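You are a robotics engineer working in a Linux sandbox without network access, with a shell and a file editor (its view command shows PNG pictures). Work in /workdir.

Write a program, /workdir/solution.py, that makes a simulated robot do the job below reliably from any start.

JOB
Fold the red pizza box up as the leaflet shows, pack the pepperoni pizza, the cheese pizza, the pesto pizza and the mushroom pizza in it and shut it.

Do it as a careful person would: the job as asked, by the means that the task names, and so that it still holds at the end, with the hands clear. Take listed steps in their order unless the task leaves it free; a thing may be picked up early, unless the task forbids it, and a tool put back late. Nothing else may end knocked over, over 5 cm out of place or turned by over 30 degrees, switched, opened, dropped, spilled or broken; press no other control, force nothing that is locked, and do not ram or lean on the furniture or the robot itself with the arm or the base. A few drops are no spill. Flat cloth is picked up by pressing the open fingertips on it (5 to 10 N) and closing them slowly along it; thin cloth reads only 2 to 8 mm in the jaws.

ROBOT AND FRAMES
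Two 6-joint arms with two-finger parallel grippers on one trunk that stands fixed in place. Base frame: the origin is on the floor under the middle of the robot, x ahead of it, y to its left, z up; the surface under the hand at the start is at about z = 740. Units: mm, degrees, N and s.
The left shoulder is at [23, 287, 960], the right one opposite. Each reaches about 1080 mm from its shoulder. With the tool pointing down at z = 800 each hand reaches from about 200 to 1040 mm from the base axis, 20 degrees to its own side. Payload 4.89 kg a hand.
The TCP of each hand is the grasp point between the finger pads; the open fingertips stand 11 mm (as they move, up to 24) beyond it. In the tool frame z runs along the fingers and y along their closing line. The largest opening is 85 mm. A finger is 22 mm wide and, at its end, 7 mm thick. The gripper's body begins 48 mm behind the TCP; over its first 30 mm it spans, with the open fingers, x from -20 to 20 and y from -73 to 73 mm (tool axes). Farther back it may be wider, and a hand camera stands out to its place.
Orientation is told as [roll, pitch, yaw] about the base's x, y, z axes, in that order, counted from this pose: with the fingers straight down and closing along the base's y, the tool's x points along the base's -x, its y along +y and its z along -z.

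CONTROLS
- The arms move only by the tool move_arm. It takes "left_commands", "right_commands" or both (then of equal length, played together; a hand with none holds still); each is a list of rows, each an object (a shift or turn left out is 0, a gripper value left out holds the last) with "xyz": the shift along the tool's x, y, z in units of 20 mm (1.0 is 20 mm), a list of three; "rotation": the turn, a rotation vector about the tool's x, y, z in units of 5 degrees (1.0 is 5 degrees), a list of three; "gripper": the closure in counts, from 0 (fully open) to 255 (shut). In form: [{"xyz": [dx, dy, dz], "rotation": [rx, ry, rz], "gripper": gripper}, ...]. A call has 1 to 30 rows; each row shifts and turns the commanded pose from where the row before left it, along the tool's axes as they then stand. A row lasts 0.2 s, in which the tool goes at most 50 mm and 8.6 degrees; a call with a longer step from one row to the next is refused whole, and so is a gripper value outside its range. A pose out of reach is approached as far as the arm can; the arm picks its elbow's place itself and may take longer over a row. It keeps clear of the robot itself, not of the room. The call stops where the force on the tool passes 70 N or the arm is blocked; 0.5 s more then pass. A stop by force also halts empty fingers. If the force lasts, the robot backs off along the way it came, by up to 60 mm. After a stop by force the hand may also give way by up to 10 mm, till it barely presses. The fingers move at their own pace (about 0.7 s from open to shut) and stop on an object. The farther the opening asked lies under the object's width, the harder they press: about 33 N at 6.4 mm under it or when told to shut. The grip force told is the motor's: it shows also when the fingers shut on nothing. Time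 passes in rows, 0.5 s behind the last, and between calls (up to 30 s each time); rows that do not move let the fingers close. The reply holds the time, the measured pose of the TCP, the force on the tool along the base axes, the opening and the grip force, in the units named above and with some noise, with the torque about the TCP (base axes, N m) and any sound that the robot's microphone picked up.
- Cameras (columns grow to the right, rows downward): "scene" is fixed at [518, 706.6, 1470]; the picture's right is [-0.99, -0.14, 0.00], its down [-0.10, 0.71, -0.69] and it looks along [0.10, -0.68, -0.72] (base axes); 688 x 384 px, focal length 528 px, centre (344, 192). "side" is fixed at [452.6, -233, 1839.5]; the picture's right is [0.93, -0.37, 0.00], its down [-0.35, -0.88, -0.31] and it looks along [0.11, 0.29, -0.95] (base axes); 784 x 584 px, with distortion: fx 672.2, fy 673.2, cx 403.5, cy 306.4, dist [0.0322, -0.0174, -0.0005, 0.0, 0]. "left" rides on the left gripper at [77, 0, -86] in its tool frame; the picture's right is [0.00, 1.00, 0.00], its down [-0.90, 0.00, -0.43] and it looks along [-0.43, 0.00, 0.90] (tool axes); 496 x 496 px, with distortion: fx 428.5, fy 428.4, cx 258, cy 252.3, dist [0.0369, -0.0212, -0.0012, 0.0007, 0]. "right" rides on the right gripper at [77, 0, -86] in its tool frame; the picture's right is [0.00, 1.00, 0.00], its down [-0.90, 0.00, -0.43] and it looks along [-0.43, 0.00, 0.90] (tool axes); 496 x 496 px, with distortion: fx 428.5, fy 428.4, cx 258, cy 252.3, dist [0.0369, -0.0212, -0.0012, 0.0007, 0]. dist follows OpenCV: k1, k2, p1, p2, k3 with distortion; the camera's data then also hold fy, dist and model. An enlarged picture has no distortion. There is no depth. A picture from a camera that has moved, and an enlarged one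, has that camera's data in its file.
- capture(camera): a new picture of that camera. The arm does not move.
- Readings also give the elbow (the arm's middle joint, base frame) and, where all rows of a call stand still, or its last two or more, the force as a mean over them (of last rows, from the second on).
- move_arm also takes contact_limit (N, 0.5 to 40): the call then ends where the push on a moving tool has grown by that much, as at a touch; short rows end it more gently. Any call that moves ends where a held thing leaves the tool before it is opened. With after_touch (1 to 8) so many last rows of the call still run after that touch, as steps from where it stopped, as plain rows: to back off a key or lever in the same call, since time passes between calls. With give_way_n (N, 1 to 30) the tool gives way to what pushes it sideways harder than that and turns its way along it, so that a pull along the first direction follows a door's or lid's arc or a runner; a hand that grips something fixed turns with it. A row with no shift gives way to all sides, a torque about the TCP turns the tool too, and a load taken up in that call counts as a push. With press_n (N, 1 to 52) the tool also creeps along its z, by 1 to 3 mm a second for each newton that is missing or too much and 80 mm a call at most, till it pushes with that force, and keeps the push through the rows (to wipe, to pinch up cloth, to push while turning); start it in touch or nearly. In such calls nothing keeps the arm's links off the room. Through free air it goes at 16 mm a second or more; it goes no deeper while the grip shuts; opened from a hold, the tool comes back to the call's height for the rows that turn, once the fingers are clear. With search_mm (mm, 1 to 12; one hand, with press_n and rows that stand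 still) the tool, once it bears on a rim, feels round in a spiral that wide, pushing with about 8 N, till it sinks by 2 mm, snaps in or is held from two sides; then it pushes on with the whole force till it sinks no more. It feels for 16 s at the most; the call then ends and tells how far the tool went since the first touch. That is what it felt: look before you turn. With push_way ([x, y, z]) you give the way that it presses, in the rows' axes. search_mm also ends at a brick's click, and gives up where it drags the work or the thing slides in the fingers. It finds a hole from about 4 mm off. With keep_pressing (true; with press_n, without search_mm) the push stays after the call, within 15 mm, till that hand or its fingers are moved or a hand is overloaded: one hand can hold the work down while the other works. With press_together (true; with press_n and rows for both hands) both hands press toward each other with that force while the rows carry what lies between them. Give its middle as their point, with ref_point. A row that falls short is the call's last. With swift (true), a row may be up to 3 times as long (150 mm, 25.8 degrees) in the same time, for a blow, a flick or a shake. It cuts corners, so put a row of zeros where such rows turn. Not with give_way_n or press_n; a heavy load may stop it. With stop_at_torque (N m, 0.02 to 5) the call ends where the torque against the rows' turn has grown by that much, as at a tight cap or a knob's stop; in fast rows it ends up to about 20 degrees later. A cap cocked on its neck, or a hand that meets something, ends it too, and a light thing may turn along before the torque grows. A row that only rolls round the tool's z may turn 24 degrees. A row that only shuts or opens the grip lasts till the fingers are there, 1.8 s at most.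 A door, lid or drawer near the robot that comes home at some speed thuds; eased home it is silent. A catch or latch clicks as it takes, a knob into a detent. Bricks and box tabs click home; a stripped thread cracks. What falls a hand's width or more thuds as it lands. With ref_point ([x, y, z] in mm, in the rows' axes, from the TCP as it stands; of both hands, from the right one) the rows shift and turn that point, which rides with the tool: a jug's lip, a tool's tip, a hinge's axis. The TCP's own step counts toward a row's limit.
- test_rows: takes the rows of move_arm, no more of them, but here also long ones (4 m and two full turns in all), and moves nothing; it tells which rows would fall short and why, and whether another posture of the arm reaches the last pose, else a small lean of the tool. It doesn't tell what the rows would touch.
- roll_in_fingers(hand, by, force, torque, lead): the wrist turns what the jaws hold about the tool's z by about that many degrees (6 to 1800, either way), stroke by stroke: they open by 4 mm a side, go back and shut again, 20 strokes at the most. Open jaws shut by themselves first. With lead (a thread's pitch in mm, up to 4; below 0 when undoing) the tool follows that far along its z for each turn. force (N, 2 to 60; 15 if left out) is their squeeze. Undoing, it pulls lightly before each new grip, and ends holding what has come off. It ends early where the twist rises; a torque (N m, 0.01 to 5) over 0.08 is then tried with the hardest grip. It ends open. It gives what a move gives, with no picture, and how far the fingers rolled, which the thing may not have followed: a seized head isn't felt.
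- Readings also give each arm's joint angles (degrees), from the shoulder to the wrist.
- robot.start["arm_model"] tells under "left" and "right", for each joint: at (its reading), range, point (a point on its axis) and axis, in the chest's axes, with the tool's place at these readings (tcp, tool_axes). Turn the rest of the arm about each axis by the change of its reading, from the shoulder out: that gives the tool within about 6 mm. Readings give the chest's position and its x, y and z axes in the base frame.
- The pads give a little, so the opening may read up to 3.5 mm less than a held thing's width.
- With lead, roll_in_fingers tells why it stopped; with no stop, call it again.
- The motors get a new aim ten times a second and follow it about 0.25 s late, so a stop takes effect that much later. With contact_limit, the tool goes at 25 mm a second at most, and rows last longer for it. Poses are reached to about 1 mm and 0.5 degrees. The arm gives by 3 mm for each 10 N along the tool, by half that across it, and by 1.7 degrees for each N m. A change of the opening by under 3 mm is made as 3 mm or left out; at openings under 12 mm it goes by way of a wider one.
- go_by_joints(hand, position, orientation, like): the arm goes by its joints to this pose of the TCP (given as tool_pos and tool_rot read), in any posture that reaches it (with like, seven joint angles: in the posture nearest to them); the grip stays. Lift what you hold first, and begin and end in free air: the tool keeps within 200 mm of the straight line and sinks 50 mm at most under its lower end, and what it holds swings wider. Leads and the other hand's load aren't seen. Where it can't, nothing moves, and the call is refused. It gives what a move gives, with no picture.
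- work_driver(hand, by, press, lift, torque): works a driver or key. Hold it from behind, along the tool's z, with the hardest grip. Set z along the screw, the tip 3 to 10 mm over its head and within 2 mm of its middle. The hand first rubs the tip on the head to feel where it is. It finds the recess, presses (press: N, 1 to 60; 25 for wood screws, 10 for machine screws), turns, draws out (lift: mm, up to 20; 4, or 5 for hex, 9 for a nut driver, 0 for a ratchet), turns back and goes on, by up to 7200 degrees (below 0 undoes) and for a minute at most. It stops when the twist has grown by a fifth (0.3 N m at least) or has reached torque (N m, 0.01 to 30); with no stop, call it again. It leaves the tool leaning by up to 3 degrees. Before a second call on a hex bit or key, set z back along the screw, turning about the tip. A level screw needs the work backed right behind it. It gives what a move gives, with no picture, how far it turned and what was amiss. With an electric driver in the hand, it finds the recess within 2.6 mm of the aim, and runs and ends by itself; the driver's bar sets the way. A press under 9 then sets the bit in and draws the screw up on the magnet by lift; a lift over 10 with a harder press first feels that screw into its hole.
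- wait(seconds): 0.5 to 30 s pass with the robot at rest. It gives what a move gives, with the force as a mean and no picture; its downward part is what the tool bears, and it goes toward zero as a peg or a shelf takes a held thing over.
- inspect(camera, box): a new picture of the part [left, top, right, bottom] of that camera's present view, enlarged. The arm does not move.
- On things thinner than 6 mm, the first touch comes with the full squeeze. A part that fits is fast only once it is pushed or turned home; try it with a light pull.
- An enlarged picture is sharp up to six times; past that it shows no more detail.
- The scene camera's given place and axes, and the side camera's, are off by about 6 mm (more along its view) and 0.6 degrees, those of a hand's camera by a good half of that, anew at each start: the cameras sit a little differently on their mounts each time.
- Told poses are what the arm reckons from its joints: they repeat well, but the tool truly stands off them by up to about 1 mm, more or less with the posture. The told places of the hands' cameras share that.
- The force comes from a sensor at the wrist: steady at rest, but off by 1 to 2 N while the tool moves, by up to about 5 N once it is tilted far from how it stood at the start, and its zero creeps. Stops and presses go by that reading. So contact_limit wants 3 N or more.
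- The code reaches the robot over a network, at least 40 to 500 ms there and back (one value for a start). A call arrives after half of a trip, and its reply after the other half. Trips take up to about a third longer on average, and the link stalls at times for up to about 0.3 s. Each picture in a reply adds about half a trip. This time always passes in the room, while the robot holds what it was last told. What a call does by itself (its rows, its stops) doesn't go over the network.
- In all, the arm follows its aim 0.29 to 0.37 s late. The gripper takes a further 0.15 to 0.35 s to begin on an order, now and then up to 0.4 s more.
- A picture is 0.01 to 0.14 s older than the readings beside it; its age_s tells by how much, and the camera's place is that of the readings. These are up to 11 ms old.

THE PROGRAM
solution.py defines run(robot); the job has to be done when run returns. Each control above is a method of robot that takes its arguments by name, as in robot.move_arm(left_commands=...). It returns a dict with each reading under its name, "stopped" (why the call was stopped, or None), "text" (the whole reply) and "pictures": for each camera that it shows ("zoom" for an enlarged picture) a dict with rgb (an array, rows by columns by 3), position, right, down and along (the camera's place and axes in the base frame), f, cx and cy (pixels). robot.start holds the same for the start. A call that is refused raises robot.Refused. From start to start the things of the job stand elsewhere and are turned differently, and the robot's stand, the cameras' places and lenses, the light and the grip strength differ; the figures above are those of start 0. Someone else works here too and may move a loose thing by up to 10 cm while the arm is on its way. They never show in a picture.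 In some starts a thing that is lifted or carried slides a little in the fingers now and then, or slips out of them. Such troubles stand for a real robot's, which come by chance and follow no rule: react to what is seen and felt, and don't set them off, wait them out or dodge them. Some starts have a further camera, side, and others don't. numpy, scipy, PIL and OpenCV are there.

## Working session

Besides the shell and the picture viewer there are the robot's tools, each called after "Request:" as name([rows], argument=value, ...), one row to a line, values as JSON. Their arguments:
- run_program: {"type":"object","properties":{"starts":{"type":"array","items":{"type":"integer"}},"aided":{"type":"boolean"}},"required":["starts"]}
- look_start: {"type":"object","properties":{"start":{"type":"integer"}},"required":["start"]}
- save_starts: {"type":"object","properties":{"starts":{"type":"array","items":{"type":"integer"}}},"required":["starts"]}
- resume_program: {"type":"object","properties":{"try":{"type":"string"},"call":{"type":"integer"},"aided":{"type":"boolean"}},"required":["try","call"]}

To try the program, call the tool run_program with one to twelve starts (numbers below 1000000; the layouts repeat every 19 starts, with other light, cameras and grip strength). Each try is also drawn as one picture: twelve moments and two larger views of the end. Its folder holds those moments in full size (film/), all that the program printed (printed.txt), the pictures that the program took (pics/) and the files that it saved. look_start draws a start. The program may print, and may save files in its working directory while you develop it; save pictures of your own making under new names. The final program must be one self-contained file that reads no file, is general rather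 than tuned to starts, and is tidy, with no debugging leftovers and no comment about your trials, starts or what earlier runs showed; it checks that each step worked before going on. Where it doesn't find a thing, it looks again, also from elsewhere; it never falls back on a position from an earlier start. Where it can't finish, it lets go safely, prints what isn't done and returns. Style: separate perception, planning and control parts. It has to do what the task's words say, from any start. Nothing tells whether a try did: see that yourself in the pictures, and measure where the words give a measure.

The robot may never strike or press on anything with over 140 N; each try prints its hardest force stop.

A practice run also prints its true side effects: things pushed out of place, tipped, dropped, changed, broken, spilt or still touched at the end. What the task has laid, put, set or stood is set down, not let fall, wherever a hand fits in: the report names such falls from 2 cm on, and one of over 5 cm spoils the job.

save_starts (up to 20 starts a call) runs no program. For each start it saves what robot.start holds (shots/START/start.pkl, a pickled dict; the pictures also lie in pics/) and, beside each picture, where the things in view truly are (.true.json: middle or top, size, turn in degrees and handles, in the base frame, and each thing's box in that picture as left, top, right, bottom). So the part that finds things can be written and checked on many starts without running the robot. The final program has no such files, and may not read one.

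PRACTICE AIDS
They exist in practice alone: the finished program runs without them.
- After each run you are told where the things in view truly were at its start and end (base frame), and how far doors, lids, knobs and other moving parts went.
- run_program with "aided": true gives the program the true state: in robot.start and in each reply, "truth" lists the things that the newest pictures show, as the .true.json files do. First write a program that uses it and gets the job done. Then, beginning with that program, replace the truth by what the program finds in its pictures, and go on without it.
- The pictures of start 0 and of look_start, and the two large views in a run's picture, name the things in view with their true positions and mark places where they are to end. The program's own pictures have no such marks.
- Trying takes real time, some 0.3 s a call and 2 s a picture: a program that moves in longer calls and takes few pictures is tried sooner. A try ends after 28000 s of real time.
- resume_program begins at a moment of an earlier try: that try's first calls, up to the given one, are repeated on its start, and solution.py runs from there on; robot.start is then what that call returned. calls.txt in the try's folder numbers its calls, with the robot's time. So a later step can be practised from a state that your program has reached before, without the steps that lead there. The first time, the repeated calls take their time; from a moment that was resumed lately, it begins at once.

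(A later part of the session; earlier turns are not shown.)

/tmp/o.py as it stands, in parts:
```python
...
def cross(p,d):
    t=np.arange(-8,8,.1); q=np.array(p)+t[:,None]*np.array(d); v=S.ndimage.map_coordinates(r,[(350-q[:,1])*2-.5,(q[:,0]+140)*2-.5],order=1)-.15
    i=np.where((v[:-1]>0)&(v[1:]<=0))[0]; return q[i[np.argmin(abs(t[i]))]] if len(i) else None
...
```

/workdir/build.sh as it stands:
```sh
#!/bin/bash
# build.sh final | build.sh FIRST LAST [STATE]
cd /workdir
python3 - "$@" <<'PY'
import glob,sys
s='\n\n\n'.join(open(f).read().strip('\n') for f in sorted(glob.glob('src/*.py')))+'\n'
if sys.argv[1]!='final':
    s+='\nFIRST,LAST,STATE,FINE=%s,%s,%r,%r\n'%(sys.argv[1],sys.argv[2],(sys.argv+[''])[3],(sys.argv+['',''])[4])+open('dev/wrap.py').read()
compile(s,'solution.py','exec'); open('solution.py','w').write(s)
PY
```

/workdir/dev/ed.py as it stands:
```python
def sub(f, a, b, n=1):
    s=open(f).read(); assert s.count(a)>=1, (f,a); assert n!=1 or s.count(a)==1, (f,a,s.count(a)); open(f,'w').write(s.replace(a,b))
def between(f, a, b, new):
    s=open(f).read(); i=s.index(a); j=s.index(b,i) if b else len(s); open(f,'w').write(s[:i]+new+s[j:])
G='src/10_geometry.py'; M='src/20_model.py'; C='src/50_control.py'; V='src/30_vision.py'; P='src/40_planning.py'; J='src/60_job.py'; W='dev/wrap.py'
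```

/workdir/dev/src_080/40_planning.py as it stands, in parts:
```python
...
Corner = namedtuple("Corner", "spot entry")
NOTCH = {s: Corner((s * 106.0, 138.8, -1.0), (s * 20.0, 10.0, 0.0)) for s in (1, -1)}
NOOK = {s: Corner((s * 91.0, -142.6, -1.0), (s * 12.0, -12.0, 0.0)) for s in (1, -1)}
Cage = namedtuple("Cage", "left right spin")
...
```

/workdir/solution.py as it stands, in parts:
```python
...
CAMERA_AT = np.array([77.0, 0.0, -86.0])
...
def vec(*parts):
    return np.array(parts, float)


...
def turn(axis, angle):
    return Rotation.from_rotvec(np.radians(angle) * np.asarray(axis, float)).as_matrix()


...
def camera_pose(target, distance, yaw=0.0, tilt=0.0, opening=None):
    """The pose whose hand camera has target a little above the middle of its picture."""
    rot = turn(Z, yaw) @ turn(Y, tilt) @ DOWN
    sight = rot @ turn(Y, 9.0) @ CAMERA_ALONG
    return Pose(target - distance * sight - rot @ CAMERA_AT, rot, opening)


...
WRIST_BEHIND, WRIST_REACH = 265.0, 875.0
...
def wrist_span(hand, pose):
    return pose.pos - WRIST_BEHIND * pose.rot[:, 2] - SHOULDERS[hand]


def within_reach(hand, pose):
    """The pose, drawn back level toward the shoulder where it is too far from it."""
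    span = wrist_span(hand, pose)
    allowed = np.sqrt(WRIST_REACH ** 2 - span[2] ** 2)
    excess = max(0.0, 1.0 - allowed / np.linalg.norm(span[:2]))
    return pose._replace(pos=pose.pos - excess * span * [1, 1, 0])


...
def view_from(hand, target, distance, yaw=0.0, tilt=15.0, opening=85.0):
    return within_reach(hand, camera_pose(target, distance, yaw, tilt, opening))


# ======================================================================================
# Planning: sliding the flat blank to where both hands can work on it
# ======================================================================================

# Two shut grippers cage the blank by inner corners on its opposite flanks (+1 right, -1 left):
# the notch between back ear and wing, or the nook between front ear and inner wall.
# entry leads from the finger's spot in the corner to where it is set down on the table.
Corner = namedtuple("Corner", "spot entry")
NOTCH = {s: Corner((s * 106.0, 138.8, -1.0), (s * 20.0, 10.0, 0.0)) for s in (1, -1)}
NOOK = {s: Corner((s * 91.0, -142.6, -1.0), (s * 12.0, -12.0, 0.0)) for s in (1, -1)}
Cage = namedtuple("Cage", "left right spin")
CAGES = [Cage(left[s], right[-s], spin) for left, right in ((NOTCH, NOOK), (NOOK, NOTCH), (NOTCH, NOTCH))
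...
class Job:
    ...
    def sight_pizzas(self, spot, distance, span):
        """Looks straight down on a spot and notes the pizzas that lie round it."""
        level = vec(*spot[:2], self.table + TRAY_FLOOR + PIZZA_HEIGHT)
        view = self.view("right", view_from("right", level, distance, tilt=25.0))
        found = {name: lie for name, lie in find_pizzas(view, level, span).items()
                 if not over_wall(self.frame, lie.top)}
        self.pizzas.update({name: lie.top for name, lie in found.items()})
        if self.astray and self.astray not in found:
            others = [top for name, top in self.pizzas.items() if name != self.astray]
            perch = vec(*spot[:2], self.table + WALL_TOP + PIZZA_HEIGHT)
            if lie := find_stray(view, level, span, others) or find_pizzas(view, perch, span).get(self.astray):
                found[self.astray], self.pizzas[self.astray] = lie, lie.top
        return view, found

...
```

```bash
cd /workdir; cat dev/wrap.py; awk '{d=$2-p; p=$2; if (NR>70) printf "%s:%.1f%s ",$1,d,substr($4,1,1)} END{print ""}' runs/080_start254/calls.txt; echo; awk '{d=$2-p; p=$2; if (NR>70) printf "%s:%.1f%s ",$1,d,substr($4,1,1)} END{print ""}' runs/075_start235/calls.txt | cut -c1-2600
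```

```text
# ---------------- development wrapper ----------------
import pickle, sys, time as _time
np.set_printoptions(precision=1, suppress=True, linewidth=220)
LOG = open('log.txt', 'w')
def log(*a): print(*a, file=LOG, flush=True)
TR = {}; FRESH = set(); NCALL = [0]; SHOWN = {}
SHORT = lambda n: ''.join(w[0] for w in n.split()) if ' ' in n else n
def tframe():
    t = TR.get('red pizza box')
    if not t: return None
    L = {'left side': (-81.5, 0), 'right side': (81.5, 0), 'back wall': (0, 86.6), 'front wall': (0, -86.6)}
    A = [(0, 0)]; B = [t['centre'][:2]]
    for n, p in L.items():
        if 'red pizza box ' + n in FRESH: A.append(p); B.append(TR['red pizza box ' + n]['pivot'][:2])
    A = np.array(A, float); B = np.array(B, float); y = t['yaw']
    if len(A) > 2:
        a = A - A.mean(0); c = B - B.mean(0)
        y += np.clip(wrap(np.degrees(np.arctan2((a[:, 0] * c[:, 1] - a[:, 1] * c[:, 0]).sum(), (a * c).sum())) - y), -.5, .5)
    return Frame([*(B - A @ turn(Z, y)[:2, :2].T).mean(0), 740], y)
def tbends(): return {n[14:].replace('lid ', '').replace('lid', 'lid'): t['now'] for n, t in TR.items() if 'now' in t and n in FRESH}
class Spy:
    def __init__(s, r): s.r = r; s.Refused = r.Refused; s.start = r.start; s.take(r.start)
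    def take(s, r):
        if r.get('truth'):
            FRESH.clear()
            for t in r['truth']: TR[t['name']] = t; FRESH.add(t['name'])
        return r
    def __getattr__(s, k):
        def f(**kw):
            NCALL[0] += 1; r = s.take(getattr(s.r, k)(**kw))
            for l in r['text'].split('\n'):
                if 'heard' in l or 'stopped' in l or 'reach' in l or 'keep' in l and 'clear' in l: log('   #', l[:170])
            return r
        return f
def held(arms, f):
    if f.f_code.co_name not in ('carry', 'lower', 'touch', 'pick'): return ()
    P = [(np.linalg.norm(d), n[:3], d) for n, t in TR.items() if n.endswith(' pizza') and n in FRESH for d in [np.array(t['centre']) - arms.pose('right').pos]]
    return min(P, key=lambda p: p[0])[1:] if P and min(p[0] for p in P) < 80 else ()
_run0 = Arms._run
def _run(self, paths, *a, **kw):
    if a: return _run0(self, paths, *a, **kw)
    f = sys._getframe(1)
    while f.f_code.co_name in ('move', 'move_together', 'nudge', 'lead', 'grip', '_run'): f = f.f_back
    if f.f_code.co_name in FINE.split(',') and len(paths) == 1 and len(list(paths.values())[0]) > 1:
        (h, P), = paths.items()
        for p in P:
            r = _run(self, {h: [p]}, **kw)
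            if r: break
        return r
    r = _run0(self, paths, **kw); F = tframe() or (JOB[0].box.frame if JOB[0].box else None)
    if 'dev' in FINE:
        for h in paths:
            p, a = self.pose(h), self.aim[h]
            log('      dev', f.f_code.co_name, h[0], p.pos - a.pos, np.round(Rotation.from_matrix(p.rot @ a.rot.T).as_rotvec(degrees=True), 2).tolist(), [l[:100] for l in self.reading['text'].split('\n') if ':' not in l[:32] and 'as was asked' not in l and 'allow' not in l and l.strip()] or '')
    if F and f.f_code.co_name not in ('view', 'park', 'survey', 'bear', 'pin', 'unpin', 'unload', 'let_go'):
        b = tbends(); ch = {SHORT(n): round(v) for n, v in b.items() if abs(v - SHOWN.get(n, 0)) > 1.5}; SHOWN.update({n: v for n, v in b.items() if SHORT(n) in ch})
        j = JOB[0].box.frame
        log('  ', NCALL[0], f.f_code.co_name, *[x for h in paths for x in (h[0], F.to_local(self.point(h, fingertip())), self.force(h) @ F.axes, self.opening(h), self.reading[h + '_grasp_force'])], ch or '', *held(self, f), 'box', j.to_local(F.origin)[:2], round(wrap(F.yaw - j.yaw), 1))
    return r
Arms._run = _run
_fit0 = fit_box
def fit_box(views, box, creases=(), loose=True, **kw):
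    fit = _fit0(views, box, creases, loose, **kw); F = tframe(); b = tbends()
    log(' FIT', sys._getframe(1).f_code.co_name, 'err', *((F.to_local(fit.box.frame.origin)[:2], round(wrap(fit.box.frame.yaw - F.yaw), 1)) if F else (fit.box.frame.origin, fit.box.frame.yaw)), {SHORT(n): (round(float(fit.box.bends[n]), 1), b.get(n)) for n in creases} or '', 'sp', fit.spread, fit.support, fit.seat if kw else '')
    return fit
JOB = [None]
_steps0 = Job.steps
def steps(self):
    JOB[0] = self; out = []
    for i, (name, fn) in enumerate(_steps0(self)):
        if not FIRST <= i <= LAST: continue
        def g(name=name, fn=fn, i=i):
            F = tframe(); log('STEP', i, name, 'call', NCALL[0], 't', self.arms.reading['t'], *((F.origin, round(F.yaw, 1)) if F else ()), {SHORT(n[14:].replace('lid ', '')): round(t['now']) for n, t in TR.items() if abs(t.get('now', 0)) > 1})
            pickle.dump(({k: v for k, v in vars(self).items() if k not in ('arms', 'box', 'views')}, self.box and (self.frame.origin, self.frame.yaw, self.box.bends), {h: tuple(p) for h, p in self.arms.aim.items()}, self.arms.unloaded, NCALL[0]), open('state%d.pkl' % i, 'wb'))
            fn()
            if i == LAST: g(name='end', fn=lambda: None, i=i + 1)
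        out.append((name, g))
    if FIRST:
        d, b, aim, self.arms.unloaded, n = pickle.load(open('/workdir/runs/%s/state%d.pkl' % (STATE, FIRST), 'rb')); NCALL[0] += n
        vars(self).update(d); self.box = Box(Frame(b[0], b[1]), b[2]); self.arms.aim = {h: Pose(*p) for h, p in aim.items()}
    return out
Job.steps = steps
_main = run
def run(robot):
    spy = Spy(robot)
    if 'left_tool_pos' not in robot.start: spy.start = spy.wait(seconds=0.5)
    _main(spy)
71:2.2m 72:2.9m 73:1.8m 74:1.8m 75:1.5m 76:3.0m 77:0.0c 78:3.2m 79:1.7m 80:2.4m 81:4.5m 82:2.4m 83:6.8m 84:1.6m 85:8.5w 86:3.8m 87:2.2m 88:0.1c 89:3.5m 90:2.2m 91:2.3m 92:4.8m 93:2.4m 94:6.8m 95:1.4m 96:8.5w 97:3.8m 98:2.4m 99:0.0c 100:2.6m 101:1.8m 102:1.6m 103:7.0m 104:1.7m 105:8.6w 106:3.4m 107:7.7m 108:1.8m 109:8.5w 110:3.4m 111:2.2m 112:0.0c 113:2.5m 114:2.6m 115:3.9m 116:1.4m 117:0.1c 118:5.8m 119:1.9m 120:2.5m 121:2.0m 122:1.8m 123:1.6m 124:4.3m 125:0.1c 126:7.0m 127:1.8m 128:8.6w 129:3.3m 130:6.8m 131:1.8m 132:8.5w 133:3.4m 134:2.2m 135:0.1c 136:4.3m 137:4.1m 138:2.2m 139:2.0m 140:1.5m 141:4.4m 142:2.1m 143:2.2m 144:6.8m 145:1.1m 146:2.2m 147:1.7m 148:3.8m 149:0.1c 150:4.7m 151:1.9m 152:2.3m 153:6.8m 154:1.2m 155:2.4m 156:1.7m 157:3.8m 158:0.1c 159:7.0m 160:6.8m 161:6.8m 162:6.7m 163:1.6m 164:5.6w 165:3.5m 166:3.8m 167:0.1c 168:2.4m 169:2.0m 170:1.8m 171:1.6m 172:2.5m 173:2.6m 174:2.2m 175:2.7m 176:1.7m 177:2.5m 178:1.8m 179:2.5m 180:1.8m 181:1.7m 182:3.2m 183:1.8m 184:1.6m 185:2.6m 186:1.9m 187:4.0m 188:2.1m 189:2.6m 190:3.9m 191:3.6m 192:0.1c 193:5.9m 194:2.1m 195:3.1m 196:1.8m 197:1.6m 198:3.3m 199:0.1c 200:3.7m 201:2.2m 202:2.3m 203:6.8m 204:1.4m 205:2.2m 206:2.3m 207:2.4m 208:0.1c 209:3.8m 210:1.9m 211:2.4m 212:6.8m 213:1.4m 214:2.1m 215:2.4m 216:2.4m 217:0.0c 218:6.4m 219:4.8m 220:6.6w 221:3.8m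 222:4.1m 223:0.1c 224:2.6m 225:1.8m 226:1.6m 227:1.4m 228:0.0c 229:2.5m 230:2.4m 231:2.2m 232:4.1m 233:3.6w 234:3.7m 235:1.8m 236:2.0m 237:2.5m 238:2.6m 239:0.1c 240:3.6m 241:4.5m 242:1.4m 243:6.8m 244:1.9m 245:2.2m 246:8.6w 247:3.3m 248:1.4m 249:2.6m 250:0.0c 251:1.9m 252:0.1c 253:3.5m 254:2.4m 255:2.1m 256:4.2m 257:3.6w 258:2.6m 259:1.7m 260:2.0m 261:2.6m 262:2.5m 263:0.1c 264:2.6m 265:3.5m 266:1.6m 267:4.9m 268:2.7m 269:2.7m 270:3.4m 271:8.6w 272:3.3m 273:1.4m 274:2.6m 275:0.0c 276:4.2m 277:2.2m 278:4.2m 279:3.6w 280:3.0m 281:1.7m 282:1.6m 283:2.1m 284:0.1c 285:3.8m 286:2.2m 287:2.6m 288:4.0m 289:3.5m 290:0.1c 291:3.1m 292:0.1c 293:3.5m 294:0.1c 295:2.9m 296:0.1c 297:3.3m 298:5.3m 299:2.4m 300:2.4m 301:1.2m 302:2.9m 303:1.0m 304:2.2m 305:3.6m 306:2.6m 307:2.2m 308:2.2m 309:2.6m 310:0.0c 311:2.3m 312:0.1c 313:3.5m 314:0.1c 315:2.9m 316:0.1c 317:3.2m 318:0.1c 319:2.8m 320:0.0c 321:3.7m 322:0.1c 323:2.5m 324:0.1c 325:3.5m 326:0.1c 327:1.8m 328:1.4m 

71:2.3m 72:3.0m 73:2.0m 74:1.6m 75:2.9m 76:0.1c 77:3.3m 78:2.4m 79:2.4m 80:4.8m 81:2.6m 82:6.8m 83:1.6m 84:8.7w 85:3.8m 86:2.2m 87:0.1c 88:3.5m 89:2.0m 90:2.4m 91:4.6m 92:2.4m 93:6.8m 94:1.4m 95:8.6w 96:3.8m 97:2.4m 98:0.2c 99:2.6m 100:1.8m 101:1.6m 102:6.9m 103:1.8m 104:8.7w 105:3.4m 106:6.8m 107:1.8m 108:8.6w 109:3.4m 110:2.2m 111:0.2c 112:2.6m 113:2.5m 114:4.0m 115:2.3m 116:0.2c 117:5.8m 118:2.1m 119:2.6m 120:2.0m 121:1.8m 122:1.7m 123:1.6m 124:3.4m 125:0.2c 126:7.3m 127:1.7m 128:8.7w 129:3.5m 130:6.8m 131:1.8m 132:8.6w 133:3.5m 134:2.1m 135:0.2c 136:4.3m 137:4.2m 138:2.2m 139:2.0m 140:1.8m 141:1.6m 142:4.4m 143:2.3m 144:2.2m 145:7.7m 146:1.2m 147:2.1m 148:1.8m 149:3.8m 150:0.2c 151:4.7m 152:2.1m 153:2.4m 154:6.8m 155:1.2m 156:2.4m 157:1.8m 158:3.8m 159:0.1c 160:7.1m 161:6.8m 162:6.8m 163:6.8m 164:1.6m 165:5.7w 166:3.5m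 167:3.9m 168:0.1c 169:2.5m 170:2.0m 171:1.8m 172:1.6m 173:2.7m 174:2.6m 175:2.2m 176:2.6m 177:1.8m 178:2.4m 179:1.8m 180:1.8m 181:1.7m 182:1.8m 183:2.4m 184:1.8m 185:1.6m 186:2.6m 187:2.0m 188:3.8m 189:2.2m 190:2.6m 191:3.9m 192:4.6m 193:0.1c 194:6.0m 195:2.5m 196:2.9m 197:1.8m 198:1.6m 199:3.3m 200:0.2c 201:3.7m 202:1.9m 203:2.4m 204:6.7m 205:1.5m 206:2.1m 207:2.6m 208:2.4m 209:0.1c 210:3.9m 211:2.0m 212:2.4m 213:6.7m 214:1.4m 215:2.2m 216:2.4m 217:2.4m 218:0.2c 219:6.2m 220:4.8m 221:6.7w 222:3.8m 223:4.2m 224:0.1c 225:2.7m 226:1.8m 227:1.6m 228:1.4m 229:0.2c 230:2.6m 231:2.4m 232:2.2m 233:4.2m 234:3.6w 235:2.4m 236:1.8m 237:2.0m 238:2.5m 239:2.6m 240:0.2c 241:2.6m 242:4.5m 243:1.4m 244:6.8m 245:2.5m 246:2.0m 247:8.6w 248:3.4m 249:1.6m 250:2.6m 251:0.1c 252:2.0m 253:0.1c 254:3.5m 255:3.3m 256:2.2m 257:4.2m 258:3.6w 259:2.6m 260:1.8m 261:2.0m 262:2.6m 263:2.6m 264:0.2c 265:2.7m 266:3.6m 267:1.4m 268:4.8m 269:2.6m 270:1.0m 271:2.6m 272:2.4m 273:8.7w 274:4.3m 275:1.9m 276:2.6m 277:0.2c 278:4.2m 279:2.2m 280:4.2m 281:3.6w 282:3.0m 283:1.8m 284:1.6m 285:2.8m 286:0.2c 287:2.9m 288:2.2m 289:2.6m 290:4.0m 291:3.6m 292:0.1c 293:2.3m 294:0.2c 295:3.6m 296:0.1c 297:3.0m 298:0.2c 299:2.8m 300:5.2m 301:2.4m 302:2.3m 303:1.2m 304:3.1m 305:1.0m 306:2.1m 307:3.6m 308:3.0m 309:2.4m 310:2.2m 311:2.6m 312:0.2c 313:2.2m 314:0.2c 315:3.2m 316:0.1c 317:2.6m 318:5.2m 319:2.2m 320:2.6m 321:1.2m 322:2.8m 323:1.0m 324:2.2m 325:3.6m 326:3.0m 327:2.4m 328:2.2m 329:2.6m 330:0.3c 331:2.3m 332:0.1c 333:2.8m 334:0.2c 335:3.1m 336:5.2m 337:2.4m 338:2.4m 339:1.2m 340:3.3m 341:1.0m 342:1.8m 343:3.6m 344:3.1m 345:2.4m 346:2.1m 347:2.6m 348:0.2c 349:2.3m 350:0.1c 351:2.8m 352:0.2c 353:2.6m 354:5.2m 355:2.4m 356:2.8m 357:1.2m 358:2.0m 359:1.0m 360:1.7m 361:3.6m 362:2.9m 3
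```

```bash
cd /workdir; PYTHONPATH=dev python3 - <<'E'
from ed import *
sub(P,'''    return within_reach(hand, camera_pose(target, distance, yaw, tilt, opening))
''','''    return within_reach(hand, camera_pose(target, distance, yaw, tilt, opening))


def view_down(hand, target, distance):
    """A view from straight above; where that is too far, it leans toward the shoulder to keep target in sight."""
    upright = camera_pose(target, distance, tilt=25.0, opening=85.0)
    axis = np.cross(wrist_span(hand, upright), Z)
    for lean in range(16):
        swing = turn(axis / np.linalg.norm(axis), lean)
        pose = upright._replace(pos=target + swing @ (upright.pos - target), rot=swing @ upright.rot)
        if np.linalg.norm(wrist_span(hand, pose)) <= WRIST_REACH:
            break
    return within_reach(hand, pose)
''')
sub(J,'view_from("right", level, distance, tilt=25.0)','view_down("right", level, distance)')
E
grep -n "view_from(" src/*.py; ./build.sh final; python3 - <<'E'
exec(open('/workdir/solution.py').read())
np.set_printoptions(precision=0,suppress=True)
for t in [(590,40),(596,100),(596,150),(620,180),(620,230),(796,0),(596,530),(400,-330)]:
  for d in (260,520):
    T=vec(*t,761)
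    out=[]
    for p in (view_from('right',T,d,tilt=25.),view_down('right',T,d)):
        c=p.pos+p.rot@CAMERA_AT; ax=p.rot@np.array([[0,1,0],[-.903,0,-.43],[-.43,0,.903]]).T
        l=(T-c)@ax; out.append((np.round(c), np.round(428*l[:2]/l[2])))
    print(t,d,out)
E
./build.sh 0 10
```

```text
src/40_planning.py:34:def view_from(hand, target, distance, yaw=0.0, tilt=15.0, opening=85.0):
src/60_job.py:48:            self.arms.move_together({hand: [view_from(hand, vec(*spot, self.table), 600.0, tilt=10.0)]
src/60_job.py:59:        views = [self.view(hand, view_from(hand, self.frame.to_base((0, y, 0)), distance, yaw, tilt))
src/60_job.py:75:            views.append(self.view(hand, view_from(hand, target, distance, self.frame.yaw + yaw, tilt + more)))
(590, 40) 260 [(array([ 629.,   40., 1018.]), array([  0., -68.])), (array([ 629.,   40., 1018.]), array([  0., -68.]))]
(590, 40) 520 [(array([ 557.,  -27., 1275.]), array([56., 24.])), (array([ 567.,  -21., 1277.]), array([ -0., -68.]))]
(596, 100) 260 [(array([ 607.,   80., 1018.]), array([ 33., -22.])), (array([ 613.,   84., 1020.]), array([ -0., -68.]))]
(596, 100) 520 [(array([ 536.,    6., 1275.]), array([78., 46.])), (array([ 554.,   18., 1274.]), array([  4., -61.]))]
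(596, 150) 260 [(array([ 585.,  110., 1018.]), array([66., 15.])), (array([ 599.,  122., 1020.]), array([ -0., -68.]))]
(596, 150) 520 [(array([ 517.,   33., 1275.]), array([98., 62.])), (array([ 535.,   46., 1274.]), array([ 18., -43.]))]
(620, 180) 260 [(array([ 580.,  116., 1018.]), array([106.,  63.])), (array([ 605.,  136., 1017.]), array([  2., -65.]))]
(620, 180) 520 [(array([ 512.,   38., 1275.]), array([118.,  86.])), (array([ 531.,   52., 1274.]), array([ 35., -19.]))]
(620, 230) 260 [(array([ 558.,  142., 1018.]), array([146.,  99.])), (array([ 582.,  163., 1017.]), array([ 35., -26.]))]
(620, 230) 520 [(array([ 494.,   61., 1275.]), array([140., 101.])), (array([ 512.,   76., 1273.]), array([51., -3.]))]
(796, 0) 260 [(array([ 692.,  -65., 1018.]), array([108., 169.])), (array([ 720.,  -52., 1018.]), array([37., 16.]))]
(796, 0) 520 [(array([ 605., -118., 1275.]), array([ 98., 155.])), (array([ 622., -110., 1276.]), array([42., 32.]))]
(596, 530) 260 [(array([ 431.,  261., 1018.]), array([445., 270.])), (array([ 451.,  287., 1015.]), array([245., 130.]))]
(596, 530) 520 [(array([ 385.,  169., 1275.]), array([300., 172.])), (array([ 402.,  191., 1270.]), array([163.,  71.]))]
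(400, -330) 260 [(array([ 439., -330., 1018.]), array([  0., -68.])), (array([ 439., -330., 1018.]), array([  0., -68.]))]
(400, -330) 520 [(array([ 477., -330., 1275.]), array([  0., -68.])), (array([ 477., -330., 1275.]), array([  0., -68.]))]
```

Request:
run_program(starts=[254])

```text
start 254: the program ran to its end; ended at 1083 s after 397 calls; force stops 2, the hardest at 70 N; side effects: none; picture: runs/081_start254/film.png
truly, at the start (base frame, mm): red pizza box middle [419.0, 130.0, 741.0], turned -28.0 degrees; pepperoni pizza middle [498.0, -228.0, 753.0], turned -2.0 degrees; red pizza box inside top [420.0, 131.0, 743.0], turned -28.0 degrees; cheese pizza middle [586.0, -231.0, 753.0], turned 38.0 degrees; pesto pizza middle [501.0, -140.0, 753.0], turned 78.0 degrees; mushroom pizza middle [589.0, -143.0, 753.0], turned 118.0 degrees; red pizza box right side middle [509.0, 82.0, 741.0], turned to 0.0 degrees (shut 90.0, open 0.0); red pizza box right back ear middle [559.0, 176.0, 741.0], turned to 0.0 degrees (shut 90.0, open 0.0); red pizza box back wall middle [470.0, 224.0, 741.0], turned to -0.0 degrees (shut 90.0, open 0.0); red pizza box right front ear middle [458.0, -14.0, 741.0], turned to -0.0 degrees (shut 90.0, open 0.0); red pizza box right lid wing middle [601.0, 273.0, 741.0], turned to 0.0 degrees (shut 90.0, open 0.0); red pizza box front wall middle [369.0, 35.0, 741.0], turned to -0.0 degrees (shut 90.0, open 0.0); red pizza box wall top middle [357.0, 14.0, 741.0], turned to -0.0 degrees (shut 90.0, open 0.0); red pizza box lid middle [518.0, 314.0, 741.0], turned to 0.0 degrees (shut 90.0, open 0.0); pizza project tray middle [543.0, -185.0, 748.0], turned -2.0 degrees; red pizza box inner wall middle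 [346.0, -7.0, 741.0], turned to 0.0 degrees (shut 90.0, open 0.0)
truly, at the end (base frame, mm): red pizza box middle [593.0, 138.0, 741.0], turned -3.0 degrees; pepperoni pizza middle [625.0, 170.0, 751.0], turned 8.0 degrees; red pizza box inside top [593.0, 139.0, 743.0], turned -3.0 degrees; cheese pizza middle [564.0, 173.0, 751.0], turned 48.0 degrees; pesto pizza middle [622.0, 106.0, 751.0], turned 78.0 degrees; mushroom pizza middle [559.0, 110.0, 751.0], turned 118.0 degrees; red pizza box left lid wing middle [517.0, 147.0, 764.0], turned to 92.7 degrees (shut 90.0, open 0.0); red pizza box left side middle [511.0, 142.0, 762.0], turned to 89.4 degrees (shut 90.0, open 0.0); red pizza box lid middle [593.0, 145.0, 780.0], turned to 94.5 degrees (shut 90.0, open 0.0); red pizza box left back ear middle [539.0, 224.0, 762.0], turned to 89.3 degrees (shut 90.0, open 0.0); red pizza box left front ear middle [532.0, 58.0, 762.0], turned to 89.5 degrees (shut 90.0, open 0.0); red pizza box wall top middle [588.0, 54.0, 783.0], turned to 90.6 degrees (shut 90.0, open 0.0); red pizza box lid flap middle [588.0, 63.0, 762.0], turned to 84.9 degrees (shut 90.0, open 0.0); red pizza box inner wall middle [588.0, 58.0, 762.0], turned to 88.4 degrees (shut 90.0, open 0.0); red pizza box back wall middle [598.0, 225.0, 762.0], turned to 87.0 degrees (shut 90.0, open 0.0); red pizza box front wall middle [588.0, 51.0, 762.0], turned to 89.3 degrees (shut 90.0, open 0.0)
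truly, parts that move: red pizza box right side turns from 90 (shut) to 0 (open) degrees: 0 at the start, 0 to 145.3 on the way, 89.4 at the end; red pizza box right back ear turns from 90 (shut) to 0 (open) degrees: 0 at the start, -26.1 to 151.6 on the way, 89.3 at the end; red pizza box back wall turns from 90 (shut) to 0 (open) degrees: -0 at the start, -0 to 90.6 on the way, 87 at the end; red pizza box right front ear turns from 90 (shut) to 0 (open) degrees: -0 at the start, -26.1 to 147.9 on the way, 89.5 at the end; red pizza box right lid wing turns from 90 (shut) to 0 (open) degrees: 0 at the start, -0.1 to 153.5 on the way, 91 at the end; red pizza box front wall turns from 90 (shut) to 0 (open) degrees: -0 at the start, -0 to 90.7 on the way, 89.3 at the end; red pizza box wall top turns from 90 (shut) to 0 (open) degrees: -0 at the start, -0 to 98 on the way, 90.6 at the end; red pizza box lid turns from 90 (shut) to 0 (open) degrees: 0 at the start, -4.1 to 94.5 on the way, 94.5 at the end
The box is folded, packed and shut.
```

```bash
cd /workdir; grep -n -B3 -A3 "stopped in row" runs/081_start254/log.txt | grep -v "as was asked" | cut -c1-200 | grep -B3 -A3 "70\|force" | head -60; grep -c stopped runs/081_start254/log.txt; grep stopped runs/081_start254/log.txt | cut -c1-110 | sed 's/[0-9]\+/N/g' | sort | uniq -c
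```

```text
6-   23 slide l [-125.9  149.1   11.8] [0.6 0.4 0.2] 0.0 33.9 r [ 103.2 -154.9   10.7] [ 0.2  0.8 -0. ] 0.0 32.6  box [0. 0.] 0.0
8-   24 touch l [-126.1  148.9    0. ] [ 0.3  0.1 -0.3] 0.0 33.5  box [0. 0.] 0.0
10-   25 touch r [ 103.1 -154.8    0. ] [-0.5  0.4 -0.3] 0.0 32.6  box [0. 0.] 0.0
11:   # stopped in row 16 (left hand): the force on the tool passed its limit at 70 N (the readings are from after the stop); the commanded pose is now the measured one
12:   # stopped in row 19 (left hand): the force on the tool passed its limit at 70 N (the readings are from after the stop); the commanded pose is now the measured one
13-   41 slide l [-13.1 164.    0. ] [0.8 2.4 3.2] 0.0 33.9 r [293.    8.8   0.1] [-1.8  2.1  2.9] 0.0 32.4  box [0. 0.] 0.0
14-   42 slide l [-116.2  143.5    3. ] [ 0.6 -0.2 -0.1] 0.0 33.9 r [  97.5 -148.2    3. ] [-0.1  0.2 -1.2] 0.0 32.3  box [0. 0.] 0.0
15-   43 slide l [-116.6  143.8  146.2] [-0.6 -0.3 -0.1] 0.0 34.0 r [  97.1 -148.7  145.9] [-0.3  0.2 -0.2] 0.0 32.2  box [0. 0.] 0.0
--
--
45- FIT look err [594.1 137.9 740. ] -1.882531782311865 {'rs': (84.4, None), 'ls': (88.1, None)} sp [0.4 0.2 0.1 0.6 0.9] [101] 
46-STEP 3 folding the front ears call 111 t 336.5 {}
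47- FIT look err [594.5 138.3 740. ] -1.6577770703877532 {'rs': (86.1, None), 'ls': (84.1, None)} sp [0.2 0.3 0.  0.3 0.7] [114] 
49-   118 touch l [-0.  19.2  9.9] [-0.4 -0.2  1.4] 0.0 32.2  box [0. 0.] 0.0
50- FIT look err [594.9 141.1 740. ] -1.8521251340944582 {'rs': (86.6, None), 'ls': (85.5, None)} sp [0.3 0.2 0.1 0.5 0.8] [92] 
51-   126 fold_ears r [ 52.  -60.7  13.8] [-1.2  0.   0.3] 0.0 34.0  box [0. 0.] 0.0
--
63-   145 lift r [  -0.9 -144.5   58.4] [ 1.3 -1.5 -0.8] 0.0 29.9  box [0. 0.] 0.0
--
65-   147 roll_front_wall r [  -0.2 -190.3  150.8] [ 0.5  0.2 -0.2] 0.0 29.6  box [0. 0.] 0.0
66- FIT look err [593.7 141.4 740. ] -1.675700768085464 {'fw': (-0.3, None), 'rs': (90.0, None), 'ls': (85.5, None)} sp [ 0.   0.   0.   0.6  0.3 15. ] [72] 
67-   150 lift r [  -0.2 -190.5    5.8] [ 0.2  0.2 -0.1] 0.0 32.8  box [0. 0.] 0.0
69-   151 touch r [  -0.3 -189.8    0.2] [1.  0.4 2. ] 0.0 33.4  box [0. 0.] 0.0
70-   152 lift r [   0.3 -184.8    0.1] [-2.5 -9.7  5.2] 0.0 31.8  box [0. 0.] 0.0
71-   154 lift r [  -0.9 -143.8   57. ] [ 0.8 -3.3 -0.9] 0.0 32.0  box [0. 0.] 0.0
--
79-   172 lock_front_wall r [  0.1 -89.9  34.9] [ 1.1 -0.4  0.3] 69.9 0.3  box [0. 0.] 0.0
80-   173 lock_front_wall r [  0.4 -53.4  40.3] [ 2.2 -3.8  0.8] 70.8 1.5  box [0. 0.] 0.0
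81-   174 lock_front_wall r [ -0.2 -71.4  40.1] [ 1.2 -3.3 -0.5] 37.2 1.1  box [0. 0.] 0.0
82:   # stopped in row 9 (right hand): the held thing left the tool; the commanded pose is now the measured one
83-   175 lock_front_wall r [  0.5 -75.9  11.6] [-0.2 -1.8  6.4] 25.5 2.1  box [0. 0.] 0.0
84-   176 lock_front_wall r [  1.  -75.6   9.3] [-0.6 -1.9  5.8] 26.1 3.2  box [0. 0.] 0.0
85-   177 lock_front_wall r [  0.7 -78.1   8.9] [ 1.6 -0.6  3.1] 20.7 16.6  box [0. 0.] 0.0
--
95-   186 press_wall_top r [ -0.4 -81.5  70.2] [-0.1 -0.   0.3] 0.0 31.6  box [0. 0.] 0.0
96-STEP 6 raising the back wall call 186 t 560.2 {}
97- FIT look err [590.9 141.1 740. ] -2.3303403250313806 {'rs': (90.9, None), 'ls': (98.5, None)} sp [0.2 0.1 0.1 0.4 3.1] [110] 
99-   194 touch r [-0.4 68.8  9.4] [-0.5 -0.3  1.6] 0.0 31.7  box [0. 0.] 0.0
--
101-   200 lift l [-126.6  180.8    7.1] [ 1.5  1.8 -0.1] 0.0 33.4  box [0. 0.] 0.0
103-   201 touch l [-126.5  181.2    0. ] [ 0.6 -0.2  1.8] 0.0 32.8  box [0. 0.] 0.0
104-   202 lift l [-120.   181.7    0.2] [-7.6 -0.8  4. ] 0.0 31.9  box [0. 0.] 0.0
105-   204 lift l [-111.9  142.3   70.7] [-0.6 -1.9 -0.3] 0.0 33.1  box [0. 0.] 0.0
--
107-   206 raise_back_wall l [-148.6  170.5  199.7] [-0.9  0.1 -0.2] 0.0 33.1  box [0. 0.] 0.0
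108- FIT look err [593.3 139.1 740. ] -2.832081663515896 {'bw': (10.1, None), 'lid': (-8.5, None), 'rs': (93.1, None), 'ls': (93.7, None)} sp [0.3 0.2 0.1 1.2 1.5 0.6 0.7] [162] 
109-   209 lift l [-126.   181.5    6. ] [ 0.2 -0.2  0.2] 0.0 30.7  box [0. 0.] 0.0
111-   210 touch l [-126.5  181.5    0.1] [0.2 0.5 1.8] 0.0 30.6  box [0. 0.] 0.0
112-   211 lift l [-120.3  181.5    0.2] [-9.3 -0.1  7.4] 0.0 31.7  box [0. 0.] 0.0
113-   213 lift l [-111.7  143.    70.6] [-3.2 -0.3 -2.3] 0.0 30.6  box [0. 0.] 0.0
--
176-   303 carry r [  30.6 -139.9   55. ] [-0.6  0.1 -1.4] 51.9 20.4  box [0. 0.] 0.0
177-   304 carry r [30.4 32.9 55.2] [-1.3  0.8 -0.5] 51.9 19.9  box [0. 0.] 0.0
--
226-STEP 10 shutting the lid call 366 t 1003.1 {}
227- FIT look err [592.3 140.2 740. ] -3.1772099257737367  sp [0.1 0.2 0.1] [108] 
228-   369 swing_lid_over r [ -0.2 -88.   51.9] [-0.5  0.7  0.5] 0.0 33.6  box [0. 0.] 0.0
230-   370 touch r [  0.5 -87.6  43.2] [-0.5 -0.9  1. ] 0.0 32.1  box [0. 0.] 0.0
231-   374 swing_lid_over l [-0.6  5.2 93.2] [-1.6 -0.3  1.5] 0.0 32.0  box [0. 0.] 0.0
232-   376 tuck_flap r [  0.9 -70.1  77.1] [-0.8  0.7  0.3] 85.2 0.0  box [0. 0.] 0.0
19
      1    # stopped in row N (left hand): the force on the tool changed by as much as was asked; the commanded pose 
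      5    # stopped in row N (left hand): the force on the tool changed by as much as was asked; the commanded pose n
      2    # stopped in row N (left hand): the force on the tool passed its limit at N N (the readings are from afte
      6    # stopped in row N (right hand): the force on the tool changed by as much as was asked; the commanded pose
      4    # stopped in row N (right hand): the force on the tool changed by as much as was asked; the commanded pose 
      1    # stopped in row N (right hand): the held thing left the tool; the commanded pose is now the measured one
```

```bash
cd /workdir; cp -r src dev/src_081; sed -i 's/138.8, -1.0)/138.8, 0.4)/; s/-142.6, -1.0)/-142.6, 0.4)/' src/40_planning.py; grep -n "^NOTCH\|^NOOK" src/40_planning.py; ./build.sh 0 0; ls runs | grep -c .; for d in runs/07[678]*; do echo $d $(grep -h "^NOTCH" $d/solution.py | cut -c30-55) $(grep -c "passed its limit" $d/log.txt); done
```

```text
58:NOTCH = {s: Corner((s * 106.0, 138.8, 0.4), (s * 20.0, 10.0, 0.0)) for s in (1, -1)}
59:NOOK = {s: Corner((s * 91.0, -142.6, 0.4), (s * 12.0, -12.0, 0.0)) for s in (1, -1)}
159
runs/076_start233 , 138.8, -1.6), (s at.sh build.sh dev last.sh pics runs shots solution.py src start0 sum.sh tools_geom.py tools_summary.py xdrop.sh xl.sh 20.0, 1
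runs/076_start235 , 138.8, -1.6), (s at.sh build.sh dev last.sh pics runs shots solution.py src start0 sum.sh tools_geom.py tools_summary.py xdrop.sh xl.sh 20.0, 2
runs/077_start128 , 138.8, 0.6), (s at.sh build.sh dev last.sh pics runs shots solution.py src start0 sum.sh tools_geom.py tools_summary.py xdrop.sh xl.sh 20.0, 0
runs/077_start228 , 138.8, 0.6), (s at.sh build.sh dev last.sh pics runs shots solution.py src start0 sum.sh tools_geom.py tools_summary.py xdrop.sh xl.sh 20.0, 0
runs/077_start233 , 138.8, 0.6), (s at.sh build.sh dev last.sh pics runs shots solution.py src start0 sum.sh tools_geom.py tools_summary.py xdrop.sh xl.sh 20.0, 0
runs/077_start235 , 138.8, 0.6), (s at.sh build.sh dev last.sh pics runs shots solution.py src start0 sum.sh tools_geom.py tools_summary.py xdrop.sh xl.sh 20.0, 0
runs/077_start8 , 138.8, 0.6), (s at.sh build.sh dev last.sh pics runs shots solution.py src start0 sum.sh tools_geom.py tools_summary.py xdrop.sh xl.sh 20.0, 0
runs/078_start233 , 138.8, -0.8), (s at.sh build.sh dev last.sh pics runs shots solution.py src start0 sum.sh tools_geom.py tools_summary.py xdrop.sh xl.sh 20.0, 0
runs/078_start235 , 138.8, -0.8), (s at.sh build.sh dev last.sh pics runs shots solution.py src start0 sum.sh tools_geom.py tools_summary.py xdrop.sh xl.sh 20.0, 0
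runs/078_start8 , 138.8, -0.8), (s at.sh build.sh dev last.sh pics runs shots solution.py src start0 sum.sh tools_geom.py tools_summary.py xdrop.sh xl.sh 20.0, 0
```

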